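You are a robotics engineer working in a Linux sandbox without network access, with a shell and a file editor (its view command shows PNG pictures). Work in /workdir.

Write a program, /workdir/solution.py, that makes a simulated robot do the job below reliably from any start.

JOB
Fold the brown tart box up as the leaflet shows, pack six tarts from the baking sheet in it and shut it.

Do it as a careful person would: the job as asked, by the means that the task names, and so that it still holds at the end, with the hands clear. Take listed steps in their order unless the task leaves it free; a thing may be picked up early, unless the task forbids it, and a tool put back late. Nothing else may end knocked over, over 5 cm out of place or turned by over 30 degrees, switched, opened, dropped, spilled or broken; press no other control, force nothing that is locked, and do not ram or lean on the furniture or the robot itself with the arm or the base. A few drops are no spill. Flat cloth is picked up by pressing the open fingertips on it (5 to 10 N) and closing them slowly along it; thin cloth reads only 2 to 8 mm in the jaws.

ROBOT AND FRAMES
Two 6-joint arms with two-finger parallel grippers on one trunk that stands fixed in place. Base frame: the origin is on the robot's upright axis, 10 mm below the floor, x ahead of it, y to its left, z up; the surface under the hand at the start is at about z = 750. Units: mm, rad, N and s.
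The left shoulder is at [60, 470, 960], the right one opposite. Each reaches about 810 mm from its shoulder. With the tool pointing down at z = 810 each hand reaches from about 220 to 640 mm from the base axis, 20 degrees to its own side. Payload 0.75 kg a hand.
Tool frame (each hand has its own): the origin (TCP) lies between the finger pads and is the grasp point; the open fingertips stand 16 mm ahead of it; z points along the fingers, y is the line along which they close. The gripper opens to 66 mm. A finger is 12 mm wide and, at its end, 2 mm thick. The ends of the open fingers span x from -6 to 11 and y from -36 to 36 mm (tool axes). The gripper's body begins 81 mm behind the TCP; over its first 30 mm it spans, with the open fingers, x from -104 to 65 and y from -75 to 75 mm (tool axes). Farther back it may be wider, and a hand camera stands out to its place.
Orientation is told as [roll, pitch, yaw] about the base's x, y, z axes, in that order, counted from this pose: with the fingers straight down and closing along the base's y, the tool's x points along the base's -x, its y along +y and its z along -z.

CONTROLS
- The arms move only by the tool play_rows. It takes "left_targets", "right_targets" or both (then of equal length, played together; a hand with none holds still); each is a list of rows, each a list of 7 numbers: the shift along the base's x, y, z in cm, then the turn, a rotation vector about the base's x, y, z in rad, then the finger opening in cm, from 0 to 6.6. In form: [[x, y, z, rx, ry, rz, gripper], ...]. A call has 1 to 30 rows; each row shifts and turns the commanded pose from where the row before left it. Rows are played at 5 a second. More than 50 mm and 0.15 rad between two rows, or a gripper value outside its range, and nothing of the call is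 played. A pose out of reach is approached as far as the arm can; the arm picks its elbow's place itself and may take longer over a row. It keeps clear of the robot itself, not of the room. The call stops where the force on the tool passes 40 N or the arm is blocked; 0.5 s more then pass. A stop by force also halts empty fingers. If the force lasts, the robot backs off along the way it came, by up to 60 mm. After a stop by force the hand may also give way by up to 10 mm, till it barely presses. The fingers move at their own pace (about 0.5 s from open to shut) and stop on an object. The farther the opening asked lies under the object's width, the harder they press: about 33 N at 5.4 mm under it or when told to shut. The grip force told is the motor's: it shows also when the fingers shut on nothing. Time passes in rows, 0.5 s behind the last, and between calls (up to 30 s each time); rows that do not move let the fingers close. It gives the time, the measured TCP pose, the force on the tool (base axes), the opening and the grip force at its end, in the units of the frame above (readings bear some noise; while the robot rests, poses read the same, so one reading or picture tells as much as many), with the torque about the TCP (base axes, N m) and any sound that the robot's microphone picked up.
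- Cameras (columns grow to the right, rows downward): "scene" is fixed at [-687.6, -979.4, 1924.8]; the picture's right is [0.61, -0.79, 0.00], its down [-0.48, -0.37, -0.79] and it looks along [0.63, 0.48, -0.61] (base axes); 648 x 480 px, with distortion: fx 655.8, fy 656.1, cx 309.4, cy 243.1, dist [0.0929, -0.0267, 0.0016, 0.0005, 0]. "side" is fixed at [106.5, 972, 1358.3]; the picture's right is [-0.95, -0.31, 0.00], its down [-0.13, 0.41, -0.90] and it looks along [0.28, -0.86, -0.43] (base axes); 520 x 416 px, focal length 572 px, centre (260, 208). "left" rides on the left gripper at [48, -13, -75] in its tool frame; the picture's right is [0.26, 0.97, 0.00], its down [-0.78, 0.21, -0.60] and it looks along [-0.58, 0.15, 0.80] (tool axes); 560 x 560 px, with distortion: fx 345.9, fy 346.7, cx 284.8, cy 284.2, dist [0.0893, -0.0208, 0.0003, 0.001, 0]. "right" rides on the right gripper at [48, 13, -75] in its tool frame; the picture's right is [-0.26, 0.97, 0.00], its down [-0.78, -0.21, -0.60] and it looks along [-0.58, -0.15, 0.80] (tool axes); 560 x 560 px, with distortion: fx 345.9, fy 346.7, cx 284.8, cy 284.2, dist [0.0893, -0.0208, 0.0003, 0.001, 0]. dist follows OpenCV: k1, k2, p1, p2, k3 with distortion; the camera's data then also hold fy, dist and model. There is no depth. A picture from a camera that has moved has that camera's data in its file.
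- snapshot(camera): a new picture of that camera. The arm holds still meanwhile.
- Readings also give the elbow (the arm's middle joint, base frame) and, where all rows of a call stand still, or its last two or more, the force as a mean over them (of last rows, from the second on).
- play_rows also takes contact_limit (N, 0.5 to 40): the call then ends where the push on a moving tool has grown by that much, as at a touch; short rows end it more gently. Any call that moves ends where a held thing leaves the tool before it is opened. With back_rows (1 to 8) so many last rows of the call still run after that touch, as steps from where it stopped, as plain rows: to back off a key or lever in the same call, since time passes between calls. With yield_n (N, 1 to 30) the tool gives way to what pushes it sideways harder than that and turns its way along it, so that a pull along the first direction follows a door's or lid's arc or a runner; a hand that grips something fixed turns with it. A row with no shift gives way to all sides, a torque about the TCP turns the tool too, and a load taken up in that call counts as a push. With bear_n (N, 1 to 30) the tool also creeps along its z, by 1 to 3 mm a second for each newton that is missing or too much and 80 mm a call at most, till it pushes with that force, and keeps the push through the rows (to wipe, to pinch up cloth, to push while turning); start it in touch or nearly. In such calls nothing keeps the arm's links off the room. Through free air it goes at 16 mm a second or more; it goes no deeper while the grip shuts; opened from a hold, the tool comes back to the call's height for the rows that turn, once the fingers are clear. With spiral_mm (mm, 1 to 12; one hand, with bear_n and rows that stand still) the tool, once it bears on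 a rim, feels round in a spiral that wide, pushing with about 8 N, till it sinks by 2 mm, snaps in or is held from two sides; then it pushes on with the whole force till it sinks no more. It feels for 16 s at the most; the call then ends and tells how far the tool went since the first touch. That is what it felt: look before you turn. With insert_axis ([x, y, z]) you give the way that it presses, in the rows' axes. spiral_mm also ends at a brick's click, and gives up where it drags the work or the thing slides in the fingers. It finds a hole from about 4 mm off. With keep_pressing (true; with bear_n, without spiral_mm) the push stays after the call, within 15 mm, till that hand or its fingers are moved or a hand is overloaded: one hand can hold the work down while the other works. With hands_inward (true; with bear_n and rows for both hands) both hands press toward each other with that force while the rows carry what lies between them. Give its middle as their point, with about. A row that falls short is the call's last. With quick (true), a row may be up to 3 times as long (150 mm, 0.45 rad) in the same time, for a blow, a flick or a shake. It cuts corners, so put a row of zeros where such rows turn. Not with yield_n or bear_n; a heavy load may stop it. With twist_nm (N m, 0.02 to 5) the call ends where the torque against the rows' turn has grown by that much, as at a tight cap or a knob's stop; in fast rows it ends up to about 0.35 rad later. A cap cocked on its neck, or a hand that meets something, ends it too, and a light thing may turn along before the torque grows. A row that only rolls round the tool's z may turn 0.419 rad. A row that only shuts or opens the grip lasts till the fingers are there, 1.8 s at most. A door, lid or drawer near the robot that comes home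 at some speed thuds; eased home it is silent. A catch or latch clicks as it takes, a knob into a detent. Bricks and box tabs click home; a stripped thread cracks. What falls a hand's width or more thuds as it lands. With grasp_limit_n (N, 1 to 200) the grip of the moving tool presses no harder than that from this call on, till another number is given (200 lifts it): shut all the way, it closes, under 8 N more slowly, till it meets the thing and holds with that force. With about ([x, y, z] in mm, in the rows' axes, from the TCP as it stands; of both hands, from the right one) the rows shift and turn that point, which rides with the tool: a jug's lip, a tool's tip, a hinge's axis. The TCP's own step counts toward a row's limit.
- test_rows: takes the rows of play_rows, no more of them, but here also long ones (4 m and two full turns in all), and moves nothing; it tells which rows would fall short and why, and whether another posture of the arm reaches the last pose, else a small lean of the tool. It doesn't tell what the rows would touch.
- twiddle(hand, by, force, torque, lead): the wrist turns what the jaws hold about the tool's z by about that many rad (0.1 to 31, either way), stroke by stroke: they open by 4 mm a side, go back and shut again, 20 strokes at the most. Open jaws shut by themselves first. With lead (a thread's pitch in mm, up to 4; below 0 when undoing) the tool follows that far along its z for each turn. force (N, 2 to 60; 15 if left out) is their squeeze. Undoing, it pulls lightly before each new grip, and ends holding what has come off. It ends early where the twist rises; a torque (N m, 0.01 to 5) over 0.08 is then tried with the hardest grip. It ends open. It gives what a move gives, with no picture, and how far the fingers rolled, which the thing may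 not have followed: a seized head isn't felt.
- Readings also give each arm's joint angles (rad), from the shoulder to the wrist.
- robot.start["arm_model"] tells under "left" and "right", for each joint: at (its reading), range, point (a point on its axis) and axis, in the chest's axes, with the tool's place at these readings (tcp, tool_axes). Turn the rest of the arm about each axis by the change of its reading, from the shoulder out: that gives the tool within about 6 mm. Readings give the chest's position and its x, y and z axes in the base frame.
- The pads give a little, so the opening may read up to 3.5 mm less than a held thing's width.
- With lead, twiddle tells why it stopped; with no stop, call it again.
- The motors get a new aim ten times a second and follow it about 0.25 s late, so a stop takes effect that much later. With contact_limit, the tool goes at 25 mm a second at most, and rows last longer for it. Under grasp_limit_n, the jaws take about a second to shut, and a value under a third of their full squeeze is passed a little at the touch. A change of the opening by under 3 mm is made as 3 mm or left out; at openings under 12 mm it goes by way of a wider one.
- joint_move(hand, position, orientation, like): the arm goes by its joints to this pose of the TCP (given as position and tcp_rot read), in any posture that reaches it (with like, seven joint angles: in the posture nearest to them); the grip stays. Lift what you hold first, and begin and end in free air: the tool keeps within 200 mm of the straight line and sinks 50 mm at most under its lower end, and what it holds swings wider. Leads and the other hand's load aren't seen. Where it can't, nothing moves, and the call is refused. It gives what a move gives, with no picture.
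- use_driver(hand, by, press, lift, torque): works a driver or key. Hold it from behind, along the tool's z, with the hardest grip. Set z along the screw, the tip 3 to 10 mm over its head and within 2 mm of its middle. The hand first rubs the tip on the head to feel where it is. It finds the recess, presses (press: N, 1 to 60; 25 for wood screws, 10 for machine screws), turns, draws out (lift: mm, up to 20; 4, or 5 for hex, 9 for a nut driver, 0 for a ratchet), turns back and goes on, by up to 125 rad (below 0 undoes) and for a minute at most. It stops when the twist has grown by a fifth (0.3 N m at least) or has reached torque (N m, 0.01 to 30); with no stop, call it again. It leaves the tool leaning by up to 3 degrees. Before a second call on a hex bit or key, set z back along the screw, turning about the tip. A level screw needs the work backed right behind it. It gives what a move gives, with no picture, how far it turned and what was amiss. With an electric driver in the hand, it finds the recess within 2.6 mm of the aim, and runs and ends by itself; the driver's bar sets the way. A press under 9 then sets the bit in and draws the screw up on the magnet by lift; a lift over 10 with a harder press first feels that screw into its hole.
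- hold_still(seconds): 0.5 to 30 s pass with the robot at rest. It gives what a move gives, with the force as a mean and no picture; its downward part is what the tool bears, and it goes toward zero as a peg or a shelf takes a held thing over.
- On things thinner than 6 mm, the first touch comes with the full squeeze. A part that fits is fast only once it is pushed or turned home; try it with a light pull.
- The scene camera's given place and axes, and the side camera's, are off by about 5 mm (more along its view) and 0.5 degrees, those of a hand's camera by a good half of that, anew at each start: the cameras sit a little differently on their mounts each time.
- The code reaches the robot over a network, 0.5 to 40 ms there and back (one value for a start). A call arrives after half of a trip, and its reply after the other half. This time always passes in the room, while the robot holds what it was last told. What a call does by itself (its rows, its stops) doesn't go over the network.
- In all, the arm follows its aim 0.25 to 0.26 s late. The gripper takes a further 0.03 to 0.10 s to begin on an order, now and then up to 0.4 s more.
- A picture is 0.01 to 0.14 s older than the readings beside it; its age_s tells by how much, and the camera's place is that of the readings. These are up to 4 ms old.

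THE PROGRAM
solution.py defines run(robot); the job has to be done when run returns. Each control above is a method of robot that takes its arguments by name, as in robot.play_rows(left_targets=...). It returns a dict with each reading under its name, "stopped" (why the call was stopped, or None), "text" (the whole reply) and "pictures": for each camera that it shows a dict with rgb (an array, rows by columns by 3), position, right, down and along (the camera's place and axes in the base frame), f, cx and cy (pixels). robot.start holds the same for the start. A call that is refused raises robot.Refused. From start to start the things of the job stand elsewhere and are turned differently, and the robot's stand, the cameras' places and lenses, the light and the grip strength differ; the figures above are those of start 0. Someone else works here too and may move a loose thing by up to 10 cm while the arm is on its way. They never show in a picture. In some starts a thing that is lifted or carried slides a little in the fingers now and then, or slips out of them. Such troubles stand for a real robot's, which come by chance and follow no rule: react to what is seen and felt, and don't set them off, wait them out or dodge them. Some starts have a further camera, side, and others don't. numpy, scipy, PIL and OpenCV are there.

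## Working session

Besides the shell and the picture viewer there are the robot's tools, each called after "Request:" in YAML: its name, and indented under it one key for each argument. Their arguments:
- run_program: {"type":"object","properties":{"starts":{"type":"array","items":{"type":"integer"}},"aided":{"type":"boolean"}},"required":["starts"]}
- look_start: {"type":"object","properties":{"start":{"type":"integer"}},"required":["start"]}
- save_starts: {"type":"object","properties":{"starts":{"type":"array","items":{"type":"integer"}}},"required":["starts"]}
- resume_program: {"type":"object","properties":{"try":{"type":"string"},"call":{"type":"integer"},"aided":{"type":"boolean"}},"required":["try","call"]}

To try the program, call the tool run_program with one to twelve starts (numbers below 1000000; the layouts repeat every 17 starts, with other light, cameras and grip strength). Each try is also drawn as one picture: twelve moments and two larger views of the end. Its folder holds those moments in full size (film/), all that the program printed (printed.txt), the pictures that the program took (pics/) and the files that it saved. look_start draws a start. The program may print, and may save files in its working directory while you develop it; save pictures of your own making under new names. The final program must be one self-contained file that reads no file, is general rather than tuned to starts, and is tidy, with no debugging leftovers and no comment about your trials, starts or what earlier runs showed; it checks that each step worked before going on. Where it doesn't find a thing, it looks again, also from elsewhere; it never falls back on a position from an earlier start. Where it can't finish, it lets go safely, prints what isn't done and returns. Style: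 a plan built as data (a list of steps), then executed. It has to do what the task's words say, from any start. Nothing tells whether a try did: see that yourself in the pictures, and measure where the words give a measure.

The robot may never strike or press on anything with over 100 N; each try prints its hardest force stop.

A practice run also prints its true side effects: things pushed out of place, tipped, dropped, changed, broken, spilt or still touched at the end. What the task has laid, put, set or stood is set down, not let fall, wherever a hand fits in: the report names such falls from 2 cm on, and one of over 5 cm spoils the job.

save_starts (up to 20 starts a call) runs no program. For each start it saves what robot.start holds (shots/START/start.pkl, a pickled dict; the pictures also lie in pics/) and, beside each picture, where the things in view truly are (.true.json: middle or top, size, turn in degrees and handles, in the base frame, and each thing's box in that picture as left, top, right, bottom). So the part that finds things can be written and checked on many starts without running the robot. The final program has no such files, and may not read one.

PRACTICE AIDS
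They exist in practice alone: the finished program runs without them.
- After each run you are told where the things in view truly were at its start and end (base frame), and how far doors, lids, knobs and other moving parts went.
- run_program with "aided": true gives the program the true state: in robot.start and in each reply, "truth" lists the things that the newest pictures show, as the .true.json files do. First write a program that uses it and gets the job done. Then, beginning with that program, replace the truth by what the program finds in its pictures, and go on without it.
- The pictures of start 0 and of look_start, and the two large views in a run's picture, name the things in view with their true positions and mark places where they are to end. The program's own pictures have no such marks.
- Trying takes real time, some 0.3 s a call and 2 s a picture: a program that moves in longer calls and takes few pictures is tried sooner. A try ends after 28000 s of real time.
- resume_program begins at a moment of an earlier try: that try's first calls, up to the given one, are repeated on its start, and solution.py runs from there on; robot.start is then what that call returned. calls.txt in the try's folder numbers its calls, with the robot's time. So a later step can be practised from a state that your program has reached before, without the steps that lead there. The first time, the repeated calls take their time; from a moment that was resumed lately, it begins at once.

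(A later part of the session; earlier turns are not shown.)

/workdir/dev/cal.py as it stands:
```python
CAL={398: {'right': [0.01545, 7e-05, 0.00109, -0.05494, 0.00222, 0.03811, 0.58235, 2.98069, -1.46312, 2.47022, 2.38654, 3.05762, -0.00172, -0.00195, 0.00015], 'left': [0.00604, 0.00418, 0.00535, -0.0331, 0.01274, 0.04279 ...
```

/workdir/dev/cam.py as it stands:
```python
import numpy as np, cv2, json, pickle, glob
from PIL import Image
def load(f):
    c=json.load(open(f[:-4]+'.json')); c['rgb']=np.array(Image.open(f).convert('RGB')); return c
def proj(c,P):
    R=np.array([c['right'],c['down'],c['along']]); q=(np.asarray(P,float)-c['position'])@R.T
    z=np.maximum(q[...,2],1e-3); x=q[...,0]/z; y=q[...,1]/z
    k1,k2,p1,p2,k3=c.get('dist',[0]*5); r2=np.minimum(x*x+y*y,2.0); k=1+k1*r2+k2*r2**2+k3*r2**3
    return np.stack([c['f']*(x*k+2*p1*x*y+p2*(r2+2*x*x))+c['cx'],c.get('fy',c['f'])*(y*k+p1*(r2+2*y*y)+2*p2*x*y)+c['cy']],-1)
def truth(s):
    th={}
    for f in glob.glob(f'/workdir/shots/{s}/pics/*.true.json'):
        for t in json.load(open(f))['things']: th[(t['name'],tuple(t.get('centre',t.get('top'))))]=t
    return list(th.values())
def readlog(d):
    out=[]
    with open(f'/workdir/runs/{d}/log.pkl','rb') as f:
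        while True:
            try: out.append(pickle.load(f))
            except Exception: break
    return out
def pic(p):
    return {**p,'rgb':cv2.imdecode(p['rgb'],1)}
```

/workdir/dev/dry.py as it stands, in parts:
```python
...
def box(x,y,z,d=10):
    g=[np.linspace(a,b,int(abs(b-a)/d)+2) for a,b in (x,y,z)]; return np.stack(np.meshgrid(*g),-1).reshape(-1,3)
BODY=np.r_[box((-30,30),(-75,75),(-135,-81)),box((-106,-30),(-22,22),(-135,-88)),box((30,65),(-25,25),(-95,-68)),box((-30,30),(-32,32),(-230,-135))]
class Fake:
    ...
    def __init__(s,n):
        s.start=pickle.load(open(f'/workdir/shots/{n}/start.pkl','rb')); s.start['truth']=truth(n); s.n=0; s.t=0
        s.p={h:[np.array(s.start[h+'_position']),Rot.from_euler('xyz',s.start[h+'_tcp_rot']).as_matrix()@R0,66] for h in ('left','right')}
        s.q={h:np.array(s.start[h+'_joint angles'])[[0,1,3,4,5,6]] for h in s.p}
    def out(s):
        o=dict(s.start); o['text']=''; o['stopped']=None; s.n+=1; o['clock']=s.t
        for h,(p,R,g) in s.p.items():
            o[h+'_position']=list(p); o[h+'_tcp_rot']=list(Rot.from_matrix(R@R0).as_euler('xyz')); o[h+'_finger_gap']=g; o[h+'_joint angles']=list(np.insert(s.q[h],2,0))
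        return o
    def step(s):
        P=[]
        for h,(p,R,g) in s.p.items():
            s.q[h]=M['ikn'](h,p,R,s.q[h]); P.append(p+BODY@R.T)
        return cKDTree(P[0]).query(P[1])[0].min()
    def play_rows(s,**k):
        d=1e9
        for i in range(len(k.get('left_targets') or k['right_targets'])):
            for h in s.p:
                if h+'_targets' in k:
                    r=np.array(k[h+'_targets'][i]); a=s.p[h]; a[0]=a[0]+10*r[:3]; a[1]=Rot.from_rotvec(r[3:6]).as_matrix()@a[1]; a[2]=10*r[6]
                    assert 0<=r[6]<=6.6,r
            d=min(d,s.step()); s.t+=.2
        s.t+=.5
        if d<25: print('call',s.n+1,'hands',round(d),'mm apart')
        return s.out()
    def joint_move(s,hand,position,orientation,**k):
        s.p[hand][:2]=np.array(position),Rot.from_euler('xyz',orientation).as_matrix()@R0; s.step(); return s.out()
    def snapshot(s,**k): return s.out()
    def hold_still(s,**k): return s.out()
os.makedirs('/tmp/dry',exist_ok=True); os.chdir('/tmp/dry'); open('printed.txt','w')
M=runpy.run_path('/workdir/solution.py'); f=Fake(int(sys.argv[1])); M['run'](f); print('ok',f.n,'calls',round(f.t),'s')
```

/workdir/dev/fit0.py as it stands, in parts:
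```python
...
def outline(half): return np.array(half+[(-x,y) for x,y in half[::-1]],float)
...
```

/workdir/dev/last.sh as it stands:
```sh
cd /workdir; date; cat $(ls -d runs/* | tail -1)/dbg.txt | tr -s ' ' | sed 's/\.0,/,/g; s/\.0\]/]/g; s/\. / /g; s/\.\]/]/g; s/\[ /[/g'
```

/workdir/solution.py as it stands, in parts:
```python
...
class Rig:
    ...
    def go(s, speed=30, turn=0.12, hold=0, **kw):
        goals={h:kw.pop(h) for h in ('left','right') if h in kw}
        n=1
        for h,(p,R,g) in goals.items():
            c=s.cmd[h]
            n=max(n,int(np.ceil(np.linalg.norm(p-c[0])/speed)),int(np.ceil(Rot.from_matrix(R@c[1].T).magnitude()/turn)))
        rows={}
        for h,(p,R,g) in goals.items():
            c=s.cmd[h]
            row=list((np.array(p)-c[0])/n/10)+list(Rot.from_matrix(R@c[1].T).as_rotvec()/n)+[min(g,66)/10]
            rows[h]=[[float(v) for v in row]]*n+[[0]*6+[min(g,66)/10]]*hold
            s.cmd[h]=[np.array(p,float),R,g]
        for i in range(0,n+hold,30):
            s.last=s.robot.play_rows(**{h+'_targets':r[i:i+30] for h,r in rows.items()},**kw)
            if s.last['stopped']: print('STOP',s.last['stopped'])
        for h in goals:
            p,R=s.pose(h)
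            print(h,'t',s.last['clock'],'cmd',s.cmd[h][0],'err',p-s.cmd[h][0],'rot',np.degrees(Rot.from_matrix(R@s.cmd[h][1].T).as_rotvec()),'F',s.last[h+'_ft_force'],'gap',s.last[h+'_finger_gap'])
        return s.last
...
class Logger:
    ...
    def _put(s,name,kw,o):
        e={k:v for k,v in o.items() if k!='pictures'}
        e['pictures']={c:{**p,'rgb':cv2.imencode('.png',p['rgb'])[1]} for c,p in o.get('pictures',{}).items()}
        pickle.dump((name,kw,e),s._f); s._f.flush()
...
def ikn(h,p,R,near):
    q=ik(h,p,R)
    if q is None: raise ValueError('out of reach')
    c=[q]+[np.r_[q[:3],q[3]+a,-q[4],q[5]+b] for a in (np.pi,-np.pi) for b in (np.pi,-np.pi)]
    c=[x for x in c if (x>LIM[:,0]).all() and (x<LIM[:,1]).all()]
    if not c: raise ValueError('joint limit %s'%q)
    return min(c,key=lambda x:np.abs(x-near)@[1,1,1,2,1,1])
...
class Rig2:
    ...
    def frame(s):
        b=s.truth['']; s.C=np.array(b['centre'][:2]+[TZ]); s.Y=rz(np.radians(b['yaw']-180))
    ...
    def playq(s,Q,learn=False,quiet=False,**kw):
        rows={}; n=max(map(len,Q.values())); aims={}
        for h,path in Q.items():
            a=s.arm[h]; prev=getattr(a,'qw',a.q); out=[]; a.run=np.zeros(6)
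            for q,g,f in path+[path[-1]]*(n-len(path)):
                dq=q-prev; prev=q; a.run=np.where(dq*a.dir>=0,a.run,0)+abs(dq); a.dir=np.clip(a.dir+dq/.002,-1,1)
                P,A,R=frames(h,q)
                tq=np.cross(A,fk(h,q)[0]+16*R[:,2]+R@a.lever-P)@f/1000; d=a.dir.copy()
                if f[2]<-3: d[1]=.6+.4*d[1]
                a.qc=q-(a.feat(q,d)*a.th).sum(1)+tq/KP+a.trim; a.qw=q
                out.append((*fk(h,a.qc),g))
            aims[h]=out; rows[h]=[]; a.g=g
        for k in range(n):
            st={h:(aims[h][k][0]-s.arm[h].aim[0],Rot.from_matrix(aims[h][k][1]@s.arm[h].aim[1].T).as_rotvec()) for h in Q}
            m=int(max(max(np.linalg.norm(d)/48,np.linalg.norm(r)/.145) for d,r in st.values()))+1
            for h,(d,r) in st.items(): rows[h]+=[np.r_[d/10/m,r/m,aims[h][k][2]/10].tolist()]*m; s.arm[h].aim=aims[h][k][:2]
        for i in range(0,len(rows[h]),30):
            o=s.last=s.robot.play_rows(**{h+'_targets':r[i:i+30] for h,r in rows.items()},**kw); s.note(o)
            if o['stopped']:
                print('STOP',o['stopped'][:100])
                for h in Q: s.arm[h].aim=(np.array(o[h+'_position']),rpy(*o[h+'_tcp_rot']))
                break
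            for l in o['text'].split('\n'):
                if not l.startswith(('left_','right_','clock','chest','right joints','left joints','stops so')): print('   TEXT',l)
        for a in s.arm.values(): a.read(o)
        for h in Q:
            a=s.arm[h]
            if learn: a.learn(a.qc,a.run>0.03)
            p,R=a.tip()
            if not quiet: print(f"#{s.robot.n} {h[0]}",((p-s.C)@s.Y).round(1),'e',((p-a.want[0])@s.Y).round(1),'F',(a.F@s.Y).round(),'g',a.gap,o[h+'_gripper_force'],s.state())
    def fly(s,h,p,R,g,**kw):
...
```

Request:
resume_program:
  try: "016_start5"
  call: 39
  aided: true

```text
start 5: the program crashed; ended at 319 s after 42 calls; force stops 0; side effects: tart box is still touched; tart box left back ear is still touched; picture: runs/018_start5/film.png
truly, at the start (base frame, mm): brown tart box middle [398.0, -130.0, 742.0], turned -178.0 degrees; tart middle [463.0, 313.0, 754.0], turned 78.0 degrees; brown tart box inside top [398.0, -132.0, 743.0], turned -178.0 degrees; tart middle [568.0, 272.0, 754.0], turned 41.0 degrees; tart middle [594.0, 202.0, 754.0], turned -33.0 degrees; tart middle [543.0, 341.0, 754.0], turned 115.0 degrees; tart middle [515.0, 173.0, 754.0], turned -70.0 degrees; tart middle [489.0, 243.0, 754.0], turned 4.0 degrees; brown tart box front wall middle [395.0, -23.0, 742.0], turned to -0.0 degrees (shut 90.0, open 0.0); brown tart box wall top middle [394.0, 6.0, 742.0], turned to -0.0 degrees (shut 90.0, open 0.0); brown tart box inner wall middle [393.0, 34.0, 742.0], turned to -0.0 degrees (shut 90.0, open 0.0); brown tart box right front ear middle [263.0, -27.0, 742.0], turned to -0.0 degrees (shut 90.0, open 0.0); brown tart box right side middle [266.0, -134.0, 742.0],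 turned to 0.0 degrees (shut 90.0, open 0.0); baking sheet middle [529.0, 257.0, 745.0], turned 20.0 degrees; brown tart box left front ear middle [527.0, -19.0, 742.0], turned to -0.0 degrees (shut 90.0, open 0.0); brown tart box left side middle [530.0, -126.0, 742.0], turned to 0.0 degrees (shut 90.0, open 0.0)
truly, at the end (base frame, mm): brown tart box middle [389.0, -122.0, 742.0], turned 176.0 degrees; tart middle [463.0, 313.0, 754.0], turned 78.0 degrees; brown tart box inside top [389.0, -124.0, 743.0], turned 176.0 degrees; tart middle [568.0, 272.0, 754.0], turned 41.0 degrees; tart middle [594.0, 202.0, 754.0], turned -33.0 degrees; tart middle [543.0, 341.0, 754.0], turned 115.0 degrees; tart middle [515.0, 173.0, 754.0], turned -70.0 degrees; tart middle [489.0, 243.0, 754.0], turned 4.0 degrees; brown tart box left back ear middle [497.0, -238.0, 765.0], turned to -0.1 degrees (shut 90.0, open 0.0); brown tart box front wall middle [397.0, -16.0, 742.0], turned to 0.1 degrees (shut 90.0, open 0.0); brown tart box wall top middle [399.0, 13.0, 742.0], turned to -0.0 degrees (shut 90.0, open 0.0); brown tart box inner wall middle [401.0, 42.0, 742.0], turned to -0.0 degrees (shut 90.0, open 0.0); brown tart box left lid wing middle [494.0, -343.0, 742.0], turned to 0.0 degrees (shut 90.0, open 0.0); brown tart box right front ear middle [265.0, -6.0, 742.0], turned to 0.1 degrees (shut 90.0, open 0.0); brown tart box left side middle [505.0, -131.0, 765.0], turned to 66.7 degrees (shut 90.0, open 0.0); brown tart box back wall middle [381.0, -229.0, 742.0], turned to -0.0 degrees (shut 90.0, open 0.0)
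truly, parts that move: brown tart box front wall turns from 90 (shut) to 0 (open) degrees: -0 at the start, -0 to 0.1 on the way, 0.1 at the end; brown tart box wall top turns from 90 (shut) to 0 (open) degrees: -0 at the start, -0 to -0 on the way, -0 at the end; brown tart box inner wall turns from 90 (shut) to 0 (open) degrees: -0 at the start, -0 to -0 on the way, -0 at the end; brown tart box right front ear turns from 90 (shut) to 0 (open) degrees: -0 at the start, -0 to 0.1 on the way, 0.1 at the end; brown tart box right side turns from 90 (shut) to 0 (open) degrees: 0 at the start, 0 to 0.1 on the way, 0.1 at the end; brown tart box left front ear turns from 90 (shut) to 0 (open) degrees: -0 at the start, -0 to -0 on the way, 0 at the end; brown tart box left side turns from 90 (shut) to 0 (open) degrees: 0 at the start, 0 to 120.3 on the way, 66.7 at the end; brown tart box left back ear turns from 90 (shut) to 0 (open) degrees: 0 at the start, -0.1 to 15.3 on the way, -0.1 at the end
Traceback (most recent call last):
  File "solution.py", line 185, in run
    r.path('right',[ear(t) for t in np.linspace(0,top,8)],v=5)
    ~~~~~~^^^^^^^^^^^^^^^^^^^^^^^^^^^^^^^^^^^^^^^^^^^^^^^^^^^^
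  File "solution.py", line 151, in path
    q=a.solve(p0+(p1-p0)*k/n,Rot.from_rotvec(r*k/n).as_matrix()@Ra,q); Q.append((q,g0+(g-g0)*k/n,s.Y@(f[0] if f else np.zeros(3))))
  File "solution.py", line 91, in solve
    def solve(s,p,R,near): return ikn(s.h,p-16*R[:,2]-s.cal[6:9],R,near)-s.cal[:6]
                                  ~~~^^^^^^^^^^^^^^^^^^^^^^^^^^^^^^^^^^^
  File "solution.py", line 78, in ikn
    if not c: raise ValueError('joint limit %s'%q)
              ^^^^^^^^^^^^^^^^^^^^^^^^^^^^^^^^^^^^
ValueError: joint limit [0.62 0.78 1.26 0.   1.1  3.09]
```

```bash
cd /workdir; sh dev/last.sh | cut -c1-200
```

```text
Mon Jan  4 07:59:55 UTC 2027
#4 snap box [389, -122, 742] 176.0 t0 LS=67
#15 l [-19.5 72 4.9] e [0.5 2 0.9] F [-6 8 22] g 0.0 25.6 box [389, -122, 742] 176.0 t0 LS=67
#17 r [138.3 -21.1 27.3] e [-2.8 -1.1 -3.2] F [-2 -2 3] g 0.0 12.0 box [389, -122, 742] 176.0 t0 LS=67
#18 r [90.4 -25 36.9] e [7.8 -5 3 ] F [13 9 -0] g 0.0 12.0 box [389, -122, 742] 176.0 t0 LS=119
#19 r [145.3 -21.6 28.8] e [5.7 -1.6 4.6] F [-6 -6 3] g 0.0 11.9 box [389, -122, 742] 176.0 t0 LS=52
#20 r [89.6 -23.7 37.7] e [7 -3.7 3.8] F [13 9 0] g 0.0 12.3 box [389, -122, 742] 176.0 t0 LS=119
#21 r [145.7 -21.7 29.6] e [6 -1.7 5.4] F [-9 -8 4] g 0.0 12.7 box [389, -122, 742] 176.0 t0 LS=50
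#22 r [89.5 -23.4 37.9] e [6.9 -3.4 4 ] F [12 8 0] g 0.0 11.8 box [389, -122, 742] 176.0 t0 LS=119
#23 r [145.6 -21.7 29.5] e [6 -1.7 5.4] F [-10 -8 5] g 0.0 11.7 box [389, -122, 742] 176.0 t0 LS=50
#24 r [88.9 -22.9 37.8] e [6.3 -2.9 3.9] F [13 9 -0] g 0.0 12.0 box [389, -122, 742] 176.0 t0 LS=120
box [389, -122, 742] 176.0 t0 LS=120
#26 r [144.3 -20.9 28.8] e [4.7 -0.9 4.7] F [-10 -7 4] g 0.0 12.2 box [389, -122, 742] 176.0 t0 LS=53
#27 r [89.4 -23.4 37.9] e [6.8 -3.4 4 ] F [13 10 -0] g 0.0 12.2 box [389, -122, 742] 176.0 t0 LS=119
box [389, -122, 742] 176.0 t0 LS=120
box [389, -122, 742] 176.0 t0 LS=120
box [389, -122, 742] 176.0 t0 LS=120
#31 r [140.2 -19.7 26 ] e [0.6 0.3 1.8] F [-13 -10 1] g 0.0 12.3 box [389, -123, 742] 176.0 t0 LS=67
#34 r [138.1 -115.4 43.7] e [4 -2.1 5.7] F [-1 -3 10] g 0.0 12.3 box [389, -123, 742] 176.0 t0 LS=61
#35 r [95.9 -118.2 48.8] e [10.7 -5.4 10.8] F [10 2 4] g 0.0 12.3 box [389, -123, 742] 176.0 t0 LS=97 LBE=14
#36 r [124.5 -117.3 48.5] e [7.5 2.9 10.5] F [-5 -2 9] g 0.0 12.1 box [389, -123, 742] 176.0 t0 LS=76
#37 r [91.5 -111.1 49.3] e [23.5 -25.9 11.3] F [-6 -15 15] g 0.0 12.6 box [389, -122, 742] 176.0 t0 LS=97 LBE=15
#38 r [117.5 -121.1 39.3] e [0.5 -0.9 1.3] F [-9 -5 2] g 0.0 11.8 box [389, -122, 742] 176.0 t0 LS=67
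#39 r [74.6 -57 38.6] e [1.3 -0.4 0.6] F [-6 -5 2] g 0.0 12.5 box [389, -122, 742] 176.0 t0 LS=67
#40 r [117.5 -119.6 39.4] e [0.5 0.6 1.4] F [-9 -6 1] g 0.0 11.7 box [389, -122, 742] 176.0 t0 LS=67
#41 r [87.2 -43.6 40 ] e [1.3 -0.5 2 ] F [-9 -8 1] g 0.0 12.1 box [389, -122, 742] 176.0 t0 LS=67
#42 r [117.5 -120.5 39 ] e [0.5 -0.3 1 ] F [-10 -4 2] g 0.0 12.3 box [389, -122, 742] 176.0 t0 LS=67
```

```bash
cd /workdir
cat > dev/p_arm.py <<'E'
from dataclasses import dataclass, field, replace

import cv2
import numpy as np
from scipy.spatial.transform import Rotation

X, Y, Z = np.eye(3)
DOWN = np.diag([-1.0, 1.0, -1.0])
HANDS = ("left", "right")


class Failed(Exception):
    """A step could not be done."""


class Stopped(Exception):
    """The robot ended a move early."""


class Unreachable(Exception):
    """No posture of the arm gives the pose."""


def vec(*values):
    return np.array(values, float)


def cos(degrees):
    return np.cos(np.radians(degrees))


def sin(degrees):
    return np.sin(np.radians(degrees))


def heading(degrees):
    return vec(cos(degrees), sin(degrees), 0)


def spin(rotation_vector):
    return cv2.Rodrigues(np.asarray(rotation_vector, float))[0]


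def turn(axis, degrees):
    return spin(np.radians(degrees) * axis)


def rotation_vector(matrix):
    return Rotation.from_matrix(matrix).as_rotvec()


def tool(yaw, tilt=0.0, toward=0.0):
    """Tool axes: the hand camera looks toward `yaw`; the fingers lean by `tilt` to point toward `toward`."""
    return turn(heading(toward - 90), tilt) @ turn(Z, yaw) @ DOWN


@dataclass
class Pose:
    """The point between the fingertips, the tool axes, the opening, and a force to bear with at `lever` along y."""
    p: np.ndarray
    R: np.ndarray
    gap: float
    force: np.ndarray = field(default_factory=lambda: np.zeros(3))
    lever: float = 0.0

    def up(self, height, **changes):
        return replace(self, p=self.p + height * Z, force=np.zeros(3), **changes)


# ---------------------------------------------------------------- the arms

UPPER_ARM, FOREARM, WRIST_TO_TCP, TCP_TO_TIPS = vec(59.55, 0, 300), 300.0, 199.8, 16.0
JOINT_RANGE = np.array([[-3.05, 3.05], [-1.81, 1.22], [0.04, 3.1], [-3.05, 3.05], [-1.83, 2.19], [-3.05, 3.05]])
JOINT_STIFFNESS = vec(65, 330, 300, 15, 55, 15)
JOINT_FRICTION = vec(3.5, 12, 7, 15, 6, 15) / 1000
USUAL_POSTURE = vec(0, 0, 1, 0, 1, 0)


class Arm:
    """Kinematics of one arm, with its calibration and a model of its sag and friction."""

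    def __init__(self, name):
        self.name = name
        self.side = 1.0 if name == "right" else -1.0
        self.shoulder = vec(60, -470 * self.side, 960)
        self.offsets, self.shift = np.zeros(6), np.zeros(3)
        self.direction, self.travel = np.zeros(6), np.zeros(6)
        self.lag = np.c_[np.zeros(6), vec(0, 0.003, 0.002, 0.04, 0.02, 0), -JOINT_FRICTION, np.zeros(6)]
        spreads = ((0, 0), (0.002, 0.001), (0.004, 0.002), (0.03, 0.01), (0.02, 0.005), (0, 0))
        self.lag_covariance = np.array([np.diag([0.006, sag, 0.004, load]) ** 2 for sag, load in spreads])

    def links(self, q):
        """Points on the six joint axes, the axes, the TCP and the tool axes."""
        waist = spin(self.side * q[0] * Z)
        upper = waist @ spin(q[1] * Y)
        fore = upper @ spin(q[2] * Y)
        rolled = fore @ spin(self.side * q[3] * Z)
        R = rolled @ spin(q[4] * Y) @ spin(self.side * q[5] * Z)
        elbow = self.shoulder + upper @ UPPER_ARM
        wrist = elbow + FOREARM * fore[:, 2]
        points = np.array([self.shoulder, self.shoulder, elbow, wrist, wrist, wrist])
        axes = np.array([self.side * Z, waist[:, 1], waist[:, 1], self.side * fore[:, 2], rolled[:, 1],
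                         self.side * R[:, 2]])
        return points, axes, wrist + WRIST_TO_TCP * R[:, 2], R

    def joints(self, tcp, R, near):
        wrist = tcp - WRIST_TO_TCP * R[:, 2] - self.shoulder
        upper, crank = np.linalg.norm(UPPER_ARM), np.arctan2(UPPER_ARM[0], UPPER_ARM[2])
        cosine = (wrist @ wrist - upper ** 2 - FOREARM ** 2) / (2 * upper * FOREARM)
        if abs(cosine) > 1:
            raise Unreachable
        bend, waist = np.arccos(cosine), np.arctan2(wrist[1], wrist[0])
        shoulder = (np.arctan2(np.hypot(wrist[0], wrist[1]), wrist[2]) - crank
                    - np.arctan2(FOREARM * np.sin(bend), upper + FOREARM * cosine))
        M = (spin(waist * Z) @ spin((shoulder + bend + crank) * Y)).T @ R
        options = []
        for flip in (1, -1):
            q = vec(self.side * waist, shoulder, bend + crank,
                    self.side * np.arctan2(flip * M[1, 2], flip * M[0, 2]), flip * np.arccos(np.clip(M[2, 2], -1, 1)),
                    self.side * np.arctan2(flip * M[2, 1], -flip * M[2, 0]))
            if (q > JOINT_RANGE[:, 0]).all() and (q < JOINT_RANGE[:, 1]).all():
                options.append(q)
        if not options:
            raise Unreachable
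        return min(options, key=lambda q: np.abs(q - near) @ [1, 1, 1, 2, 1, 1])

    def solve(self, pose, near):
        """The joint readings at which the fingertips truly stand at the pose."""
        return self.joints(pose.p - TCP_TO_TIPS * pose.R[:, 2] - self.shift, pose.R, near) - self.offsets

    def tips(self, q=None):
        _, _, tcp, R = self.links((self.q if q is None else q) + self.offsets)
        return Pose(tcp + self.shift + TCP_TO_TIPS * R[:, 2], R, self.gap)

    def read(self, reply):
        q = np.array(reply[self.name + "_joint angles"])[[0, 1, 3, 4, 5, 6]]
        points, axes, tcp, _ = self.links(q)
        jacobian = np.cross(axes, tcp - points)[:3].T
        finer = np.linalg.lstsq(jacobian, reply[self.name + "_position"] - tcp, rcond=0.05)[0]
        self.q = q + np.r_[np.clip(finer, -0.001, 0.001), 0, 0, 0]
        self.gap = reply[self.name + "_finger_gap"]
        self.grip = reply[self.name + "_gripper_force"]
        self.force = np.array(reply[self.name + "_ft_force"])

    def lag_terms(self, q, direction):
        points, axes, _, R = self.links(q)
        shoulder, elbow, wrist = points[1:4]
        centres = np.array([0.3 * shoulder + 0.7 * elbow, 0.65 * elbow + 0.35 * wrist, 0.17 * elbow + 0.83 * wrist,
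                            wrist + R @ vec(0, 0, 47), wrist + R @ vec(10, 0, 105)])
        carried = np.triu(np.ones((6, 5)), -1) * vec(0.79, 0.32, 0.41, 0.115, 0.59)
        arms = carried @ centres - carried.sum(1)[:, None] * points
        weight = 9.81e-3 * (arms[:, 0] * axes[:, 1] - arms[:, 1] * axes[:, 0])
        return np.c_[np.ones(6), weight, direction, direction * (np.abs(weight) - [0, 6, 3, 0, 0, 0])]

    def command(self, q, pose):
        """The TCP pose to ask for, so that the soft joints come to q and bear with the pose's force."""
        step, self.planned = q - self.planned, q
        self.travel = np.where(step * self.direction >= 0, self.travel, 0) + np.abs(step)
        self.direction = np.clip(self.direction + step / 0.002, -1, 1)
        direction = self.direction.copy()
        if pose.force[2] < -3:
            direction[1] = 0.6 + 0.4 * direction[1]
        points, axes, tcp, R = self.links(q)
        torque = np.cross(axes, tcp + R @ vec(0, pose.lever, TCP_TO_TIPS) - points) @ pose.force / 1000
        self.asked = q - (self.lag_terms(q, direction) * self.lag).sum(1) + torque / JOINT_STIFFNESS
        return self.links(self.asked)[2:]

    def learn(self):
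        """Refine sag and friction from where a move through free air has come to rest."""
        for j, terms in enumerate(self.lag_terms(self.q, self.direction)):
            miss = self.q[j] - self.asked[j] - self.lag[j] @ terms
            if self.travel[j] > 0.03 and abs(miss) < 0.08:
                spread = self.lag_covariance[j] @ terms
                gain = spread / (terms @ spread + 0.002 ** 2)
                self.lag[j] += gain * miss
                self.lag_covariance[j] -= np.outer(gain, spread)

    def line(self, start, goal, q, speed):
        """Joint postures and poses, one for each row, along the straight way from start to goal."""
        swing = rotation_vector(goal.R @ start.R.T)
        rows = int(max(np.linalg.norm(goal.p - start.p), 100 * np.linalg.norm(swing), abs(goal.gap - start.gap) / 2,
                       np.linalg.norm(goal.force - start.force)) / speed) + 1
        path = []
        for t in np.arange(1, rows + 1) / rows:
            pose = Pose(start.p + t * (goal.p - start.p), spin(t * swing) @ start.R, start.gap + t * (goal.gap - start.gap),
                        start.force + t * (goal.force - start.force), start.lever + t * (goal.lever - start.lever))
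            before, q = q, self.solve(pose, q)
            parts = int(np.abs(q - before).max() / 0.15) + 1
            path += [(before + (q - before) * (k + 1) / parts, pose) for k in range(parts)]
        return path


class Mover:
    """Plays paths on the robot and keeps track of what each arm was last told."""

    def __init__(self, robot):
        self.robot = robot
        self.arms = {name: Arm(name) for name in HANDS}
        self.take(robot.start)

    def take(self, reply):
        self.reply = reply
        for arm in self.arms.values():
            arm.read(reply)

    def anchor(self, arm):
        """Make the commanded pose a known one, a little above where the hand is in free air."""
        tcp, R = arm.links(arm.q)[2:]
        arm.aim = (tcp + 15 * Z, R)
        self.take(self.robot.joint_move(hand=arm.name, position=arm.aim[0].tolist(),
                                        orientation=Rotation.from_matrix(R @ DOWN).as_euler("xyz").tolist(),
                                        like=np.insert(arm.q, 2, 0).tolist()))
        arm.planned, arm.goal, arm.anchored = arm.q, arm.tips(), True

    def play(self, arm, path, **options):
        rows = []
        for q, pose in path:
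            aim = arm.command(q, pose)
            shift, swing = aim[0] - arm.aim[0], rotation_vector(aim[1] @ arm.aim[1].T)
            parts = int(max(np.linalg.norm(shift) / 48, np.linalg.norm(swing) / 0.145)) + 1
            rows += [np.r_[shift / 10 / parts, swing / parts, np.clip(pose.gap, 0, 66) / 10].tolist()] * parts
            arm.aim, arm.goal = aim, pose
        for first in range(0, len(rows), 30):
            self.take(self.robot.play_rows(**{arm.name + "_targets": rows[first:first + 30]}, **options))
            if self.reply["stopped"] or "out of reach" in self.reply["text"]:
                arm.planned, arm.goal, arm.anchored, arm.direction = arm.q, arm.tips(), False, np.zeros(6)
                arm.aim = arm.command(arm.q, arm.goal)
                raise Stopped(self.reply["stopped"] or "the arm fell short")

    def glide(self, arm, *poses, speed=6, **options):
        """Go through the poses in straight lines, by `speed` mm a row."""
        path, start = [(arm.planned, None)], arm.goal
        for pose in poses:
            path += arm.line(start, pose, path[-1][0], speed)
            start = pose
        self.play(arm, path[1:], **options)

    def swing(self, arm, pose, q=None):
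        """Go to the pose through free air by the joints."""
        start, q = arm.planned, arm.solve(pose, USUAL_POSTURE) if q is None else q
        rows = int(max(np.abs(q - start).max() / 0.13, np.linalg.norm(arm.goal.p - pose.p) / 35)) + 1
        shares = np.r_[np.arange(1, rows) / rows, 1 - 0.3 / rows, 1]
        self.play(arm, [(start + t * (q - start), pose) for t in shares])
        arm.learn()

    def grip(self, arm, gap, limit=200):
        self.play(arm, [(arm.planned, replace(arm.goal, gap=gap))] * 2, grasp_limit_n=limit)
E
cat > dev/p_box.py <<'E'


# ---------------------------------------------------------------- the box

CARD = 3.0


@dataclass
class Panel:
    """A face of the flat blank: the face it hangs on, a point of that crease, the way out from it, its outline."""
    parent: str
    crease: tuple
    outward: float
    outline: list

    @property
    def length(self):
        return max((np.array(self.outline) - self.crease) @ heading(self.outward)[:2])


def mirrored(points):
    return [(-x, y) for x, y in reversed(points)]


def blank():
    """The faces in the box's frame: x toward the far side, y toward the front, origin under the floor's middle."""
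    def both(half):
        return half + mirrored(half)

    panels = {
        "floor": Panel("", (0, 0), 0, both([(106.4, -81.6), (106.4, 81.6)])),
        "front wall": Panel("floor", (0, 81.6), 90, both([(108, 81.6), (108, 132.7)])),
        "wall top": Panel("front wall", (0, 132.7), 90, both([(104.2, 132.7), (103.8, 139.4)])),
        "inner wall": Panel("wall top", (0, 139.4), 90, both([(103.8, 139.4), (101.1, 186.8)])),
        "back wall": Panel("floor", (0, -81.6), -90, both([(106.5, -132.6), (106.5, -81.6)])),
        "lid": Panel("back wall", (0, -132.6), -90, both([(102.2, -285.6), (102.2, -132.6)])),
        "flap": Panel("lid", (0, -285.6), -90, both([(85.6, -328), (97.3, -285.6)])),
    }
    for name, sign in (("far", 1), ("near", -1)):
        def place(points):
            return points if sign > 0 else mirrored(points)

        ear = [(109.5, 78.2), (155.6, 78.2), (155.6, 116.5), (145.8, 136.1), (109.5, 136.1)]
        wing = [(102.2, -278.8), (145, -262), (145, -186), (136, -168.3), (125.2, -152.3), (112.9, -141.4), (102.2, -138.4)]
        side = [(106.4, -78.2), (157.6, -78.2), (157.6, 78.2), (106.4, 78.2)]
        panels[name + " side"] = Panel("floor", (106.4 * sign, 0), 90 - 90 * sign, place(side))
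        panels[name + " front ear"] = Panel(name + " side", (106.4 * sign, 78.2), 90, place(ear))
        panels[name + " back ear"] = Panel(name + " side", (106.4 * sign, -78.2), -90,
                                           place([(x, -y) for x, y in reversed(ear)]))
        panels[name + " wing"] = Panel("lid", (102.2 * sign, -224), 90 - 90 * sign, place(wing))
    return panels


PANELS = blank()


@dataclass
class Box:
    """Where the box is, and how far each crease is folded, in degrees."""
    origin: np.ndarray
    yaw: float
    angles: dict = field(default_factory=lambda: dict.fromkeys(PANELS, 0.0))

    def place(self, pose):
        """The pose, given in the box's frame, in the base frame."""
        R = turn(Z, self.yaw)
        return replace(pose, p=self.origin + R @ pose.p, R=R @ pose.R, force=R @ pose.force)

    def local(self, point):
        return (point - self.origin) @ turn(Z, self.yaw)

    def frames(self):
        """For each face, the rotation and shift that take its flat coordinates to the base frame."""
        frames = {"floor": (turn(Z, self.yaw), self.origin)}
        for name, panel in PANELS.items():
            if panel.parent:
                R, t = frames[panel.parent]
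                fold, pivot = turn(heading(panel.outward - 90), self.angles[name]), vec(*panel.crease, CARD / 2)
                frames[name] = (R @ fold, t + R @ (pivot - fold @ pivot))
        return frames
E
cat > dev/p_dev.py <<'E'


# ---------------------------------------------------------------- DEV ONLY
import os, pickle, time
np.set_printoptions(precision=2, suppress=True, linewidth=200)
class Logger:
    def __init__(s,robot):
        s._r=robot; s.start=robot.start; s.Refused=robot.Refused; s._f=open('log.pkl','wb'); s.n=0; s.truth={}; s._put('start',{},robot.start)
    def _put(s,name,kw,o):
        for t in o.get('truth',[]): s.truth[short(t['name'])]=t
        for l in o['text'].split('\n') if name not in ('start','snapshot') else []:
            if not l.startswith(('left_','right_','clock','chest','right joints','left joints','stops so')): print(f'#{s.n} TEXT',l[:150])
        e={k:v for k,v in o.items() if k!='pictures'}
        e['pictures']={c:{**p,'rgb':cv2.imencode('.png',p['rgb'])[1]} for c,p in o.get('pictures',{}).items()}
        pickle.dump((name,kw,e),s._f); s._f.flush()
    def __getattr__(s,name):
        def f(**kw):
            s.n+=1
            o=getattr(s._r,name)(**kw); s._put(name,kw,o); return o
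        return f
    def state(s):
        if 'floor' not in s.truth: return ''
        b=s.truth['floor']; now={k:round(t['now']) for k,t in s.truth.items() if 'now' in t}; now['box']=(*b['centre'],round((b['yaw'])%360-180),b['tilt']); old=s.__dict__.get('old',{}); s.old=now
        return ' '.join(f"{''.join(w[0] for w in k.split()).upper() if ' ' in k else k}={v}" for k,v in now.items() if old.get(k,0)!=v).replace('FW=','FW=')
def short(n):
    if not n.startswith('brown'): return n
    return n[15:].replace('left','far').replace('right','near').replace('lid ','') or 'floor'
_dbg=open('dbg.txt','w') if os.path.exists('printed.txt') else None
if _dbg:
    def print(*a): _dbg.write(' '.join(map(str,a))+'\n'); _dbg.flush()
def true_box(T,z):
    b=T['floor']; box=Box(vec(*b['centre'][:2],z),b['yaw']%360-180)
    for k in PANELS: box.angles[k]=T.get(k,{}).get('now',0.0)
    return box
class Lab(Mover):
    def __init__(s,robot):
        super().__init__(Logger(robot)); s.L,s.R=s.arms['left'],s.arms['right']
        for a in s.arms.values(): c=np.array(CAL[KEY][a.name]); a.offsets,a.shift=c[:6],c[6:9]; s.anchor(a)
        s.look()
    def look(s,*cams):
        for c in cams: s.robot.snapshot(camera=c)
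        s.box=true_box(s.robot.truth,TZ)
        if cams: print(f'#{s.robot.n} look',s.robot.state())
    def warm(s,a):
        for p,y,t in (((380,-250,200),0,10),((450,-380,140),30,25),((330,-180,230),-20,0),((360,-300,180),10,15)):
            s.swing(a,Pose(vec(p[0],p[1]*a.side,TZ+p[2]),tool(y*a.side,t,90*a.side),66))
    def go(s,a,*poses,tag='',**k):
        try: s.glide(a,*[s.box.place(p) for p in poses],**k)
        except Stopped: tag=f'{tag} STOPPED'
        if tag is not None: s.show(a,tag)
    def fly(s,a,pose,q=None):
        if not a.anchored: s.anchor(a)
        s.swing(a,s.box.place(pose),q)
    def show(s,a,tag=''):
        t=a.tips(); R=turn(Z,s.box.yaw)
        print(f"#{s.robot.n} {a.name[0]} {tag}",s.box.local(t.p).round(1),'e',((t.p-a.goal.p)@R).round(1),'F',(a.force@R).round(),f'g {a.gap}/{a.goal.gap:.0f} {a.grip}',s.robot.state())
E
cat > dev/p_fold.py <<'E'


TOE_IN, START_TILT, MOST_TILT, SLIDING = 5.5, -3.0, 47.0, 62.0


class Stroke:
    """One finger bears on the card inside a crease; the other takes the face's edge up and over as the hand leans in."""

    def __init__(self, crease, outward, length, yaw, start, inside):
        self.crease, self.outward, self.length, self.yaw = vec(*crease, 0), outward, length, yaw
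        self.start, self.inside = start, inside

    def edge(self, angle, tilt):
        """The face's outer edge from the bearing fingertip: across the jaws, and up along the fingers."""
        out = self.inside + self.length * cos(angle) + CARD / 2 * sin(angle)
        high = self.length * sin(angle) - CARD / 2 * (1 + cos(angle)) - 2 * sin(max(tilt, 0))
        return out * cos(tilt) + high * sin(tilt), high * cos(tilt) - out * sin(tilt)

    def gap(self, angle, tilt):
        if angle < 90 + tilt - TOE_IN:
            across, along = self.edge(angle, tilt)
            return across - along * sin(TOE_IN)
        high = CARD / 2 + 2 * sin(max(tilt, 0))
        return (CARD / 2 + self.inside * sin(angle) + high * cos(angle)) / sin(angle - tilt)

    def pose(self, tilt, gap, press=0.0, squeeze=0.0):
        R, out = tool(self.yaw, tilt, self.outward), heading(self.outward)
        sign = np.sign(R[:, 1] @ out)
        tip = self.crease - self.inside * out + (CARD - 0.3 + 2 * sin(max(tilt, 0))) * Z
        leaning = tilt > START_TILT
        return Pose(tip + sign * R[:, 1] * gap / 2, R, gap - squeeze, -press * (Z + 0.15 * leaning * out),
                    -sign * gap / 2 * leaning)

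    def course(self, goal):
        """Pairs of fold angle and tilt: first the edge stays put on the pad, then it slides along it."""
        held, pairs = self.edge(self.start, START_TILT)[1], []
        tilts = np.arange(START_TILT, 90, 0.25)
        for angle in np.arange(self.start + 6, goal, 6):
            tilt = min(tilts, key=lambda t: abs(self.edge(angle, t)[1] - held))
            if tilt > MOST_TILT + 4:
                return pairs
            pairs.append((angle, tilt))
            if angle - tilt > SLIDING:
                break
        angle, tilt = pairs[-1]
        shares = np.linspace(0, 1, int((goal - angle) / 6) + 2)[1:]
        last = min(MOST_TILT - 4, goal - 90)
        return pairs + [(angle + t * (goal - angle), tilt + min(1, 1.3 * t) * (last - tilt)) for t in shares]
E
cat > dev/x1.py <<'E'
KEY=398; TZ=739.0
def stroke(m,crease,outward,L,yaw,start,goal,press=15,split=2):
    a=m.R; d=min(8 if start<2 else 26,61-L*cos(start)-1.5*sin(start)); k=Stroke(crease,outward,L,yaw,start,d); G=min(66,d+L*cos(start)+6.5)
    p=k.pose(START_TILT,G); m.fly(a,p.up(80)); m.go(a,p.up(8),tag=None); m.go(a,p,k.pose(START_TILT,G,press),speed=3,tag='down')
    g=k.gap(start,START_TILT); sq=4
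    if start<40:
        m.grip(a,g-6,11); m.show(a,f'grip {g:.1f}'); k.inside+=a.gap-g; k.crease=k.crease+heading(outward)*((G-a.gap)/2+a.gap-g)
    C=k.course(goal)
    for part in np.array_split(np.array(C),split):
        m.go(a,*[k.pose(t,k.gap(f,t),press,(sq+t/15)*np.clip((SLIDING-f+t)/15,0,1)) for f,t in part],speed=5,tag=str(part[-1].round()),grasp_limit_n=11 if start<2 else 200)
    f,t=C[-1]
    m.go(a,k.pose(t,min(66,k.gap(f,t)+10),press/2),k.pose(t*.5,66,4),k.pose(t*.4,66).up(10),k.pose(0,66).up(80),speed=8,tag='free',grasp_limit_n=200); m.look()
    return f
def fold(m,name,along,yaw,goal):
    P=PANELS[name]; c=vec(*P.crease)+along*heading(P.outward+90)[:2]
    m.fly(m.R,Pose(vec(*c,150),tool(yaw),66)); m.look('right')
    for i in range(6):
        print('--',name,m.box.angles[name])
        if stroke(m,c,P.outward,P.length,yaw,m.box.angles[name],goal)>goal-1: break
def run(robot):
    m=Lab(robot); m.warm(m.R)
    fold(m,'far side',-20,90,140)
    fold(m,'near side',0,90,140)
    fold(m,'far wing',0,90,150)
    fold(m,'flap',0,0,150)
    m.look('right','scene')
E
cat > dev/mk2.sh <<'E'
cd /workdir/dev; cat p_arm.py p_box.py cal.py p_dev.py p_fold.py "$@" > ../solution.py
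E
python3 - <<'E'
s=open('/workdir/dev/dry.py').read()
s=s.replace("M['ikn'](h,p,R,s.q[h])","M['Arm'](h).joints(p,R,s.q[h])").replace("P.append(p+BODY@R.T)","P.append(p+BODY@R.T); s.slab=min(s.slab,np.maximum(P[-1][:,0]-165,P[-1][:,2]-842).min()); s.sing=min(s.sing,abs(s.q[h][4]))")
s=s.replace("        d=1e9\n","        d=s.slab=s.sing=1e9\n").replace("s.n=0; s.t=0","s.n=0; s.t=0; s.slab=s.sing=1e9").replace("        return s.out()\n    def joint_move","        if s.slab<0 or s.sing<.15: print('call',s.n+1,'slab',round(s.slab),'pitch',round(s.sing,2))\n        return s.out()\n    def joint_move")
open('/workdir/dev/dry.py','w').write(s)
E
sh dev/mk2.sh x1.py; python3 dev/dry.py 5 | tail -30
```

```text
call 102 slab 145 pitch 0.15
call 109 slab 145 pitch 0.15
call 116 slab 145 pitch 0.15
call 123 slab 145 pitch 0.15
call 130 slab 145 pitch 0.15
call 137 slab 145 pitch 0.15
ok 184 calls 466 s
```

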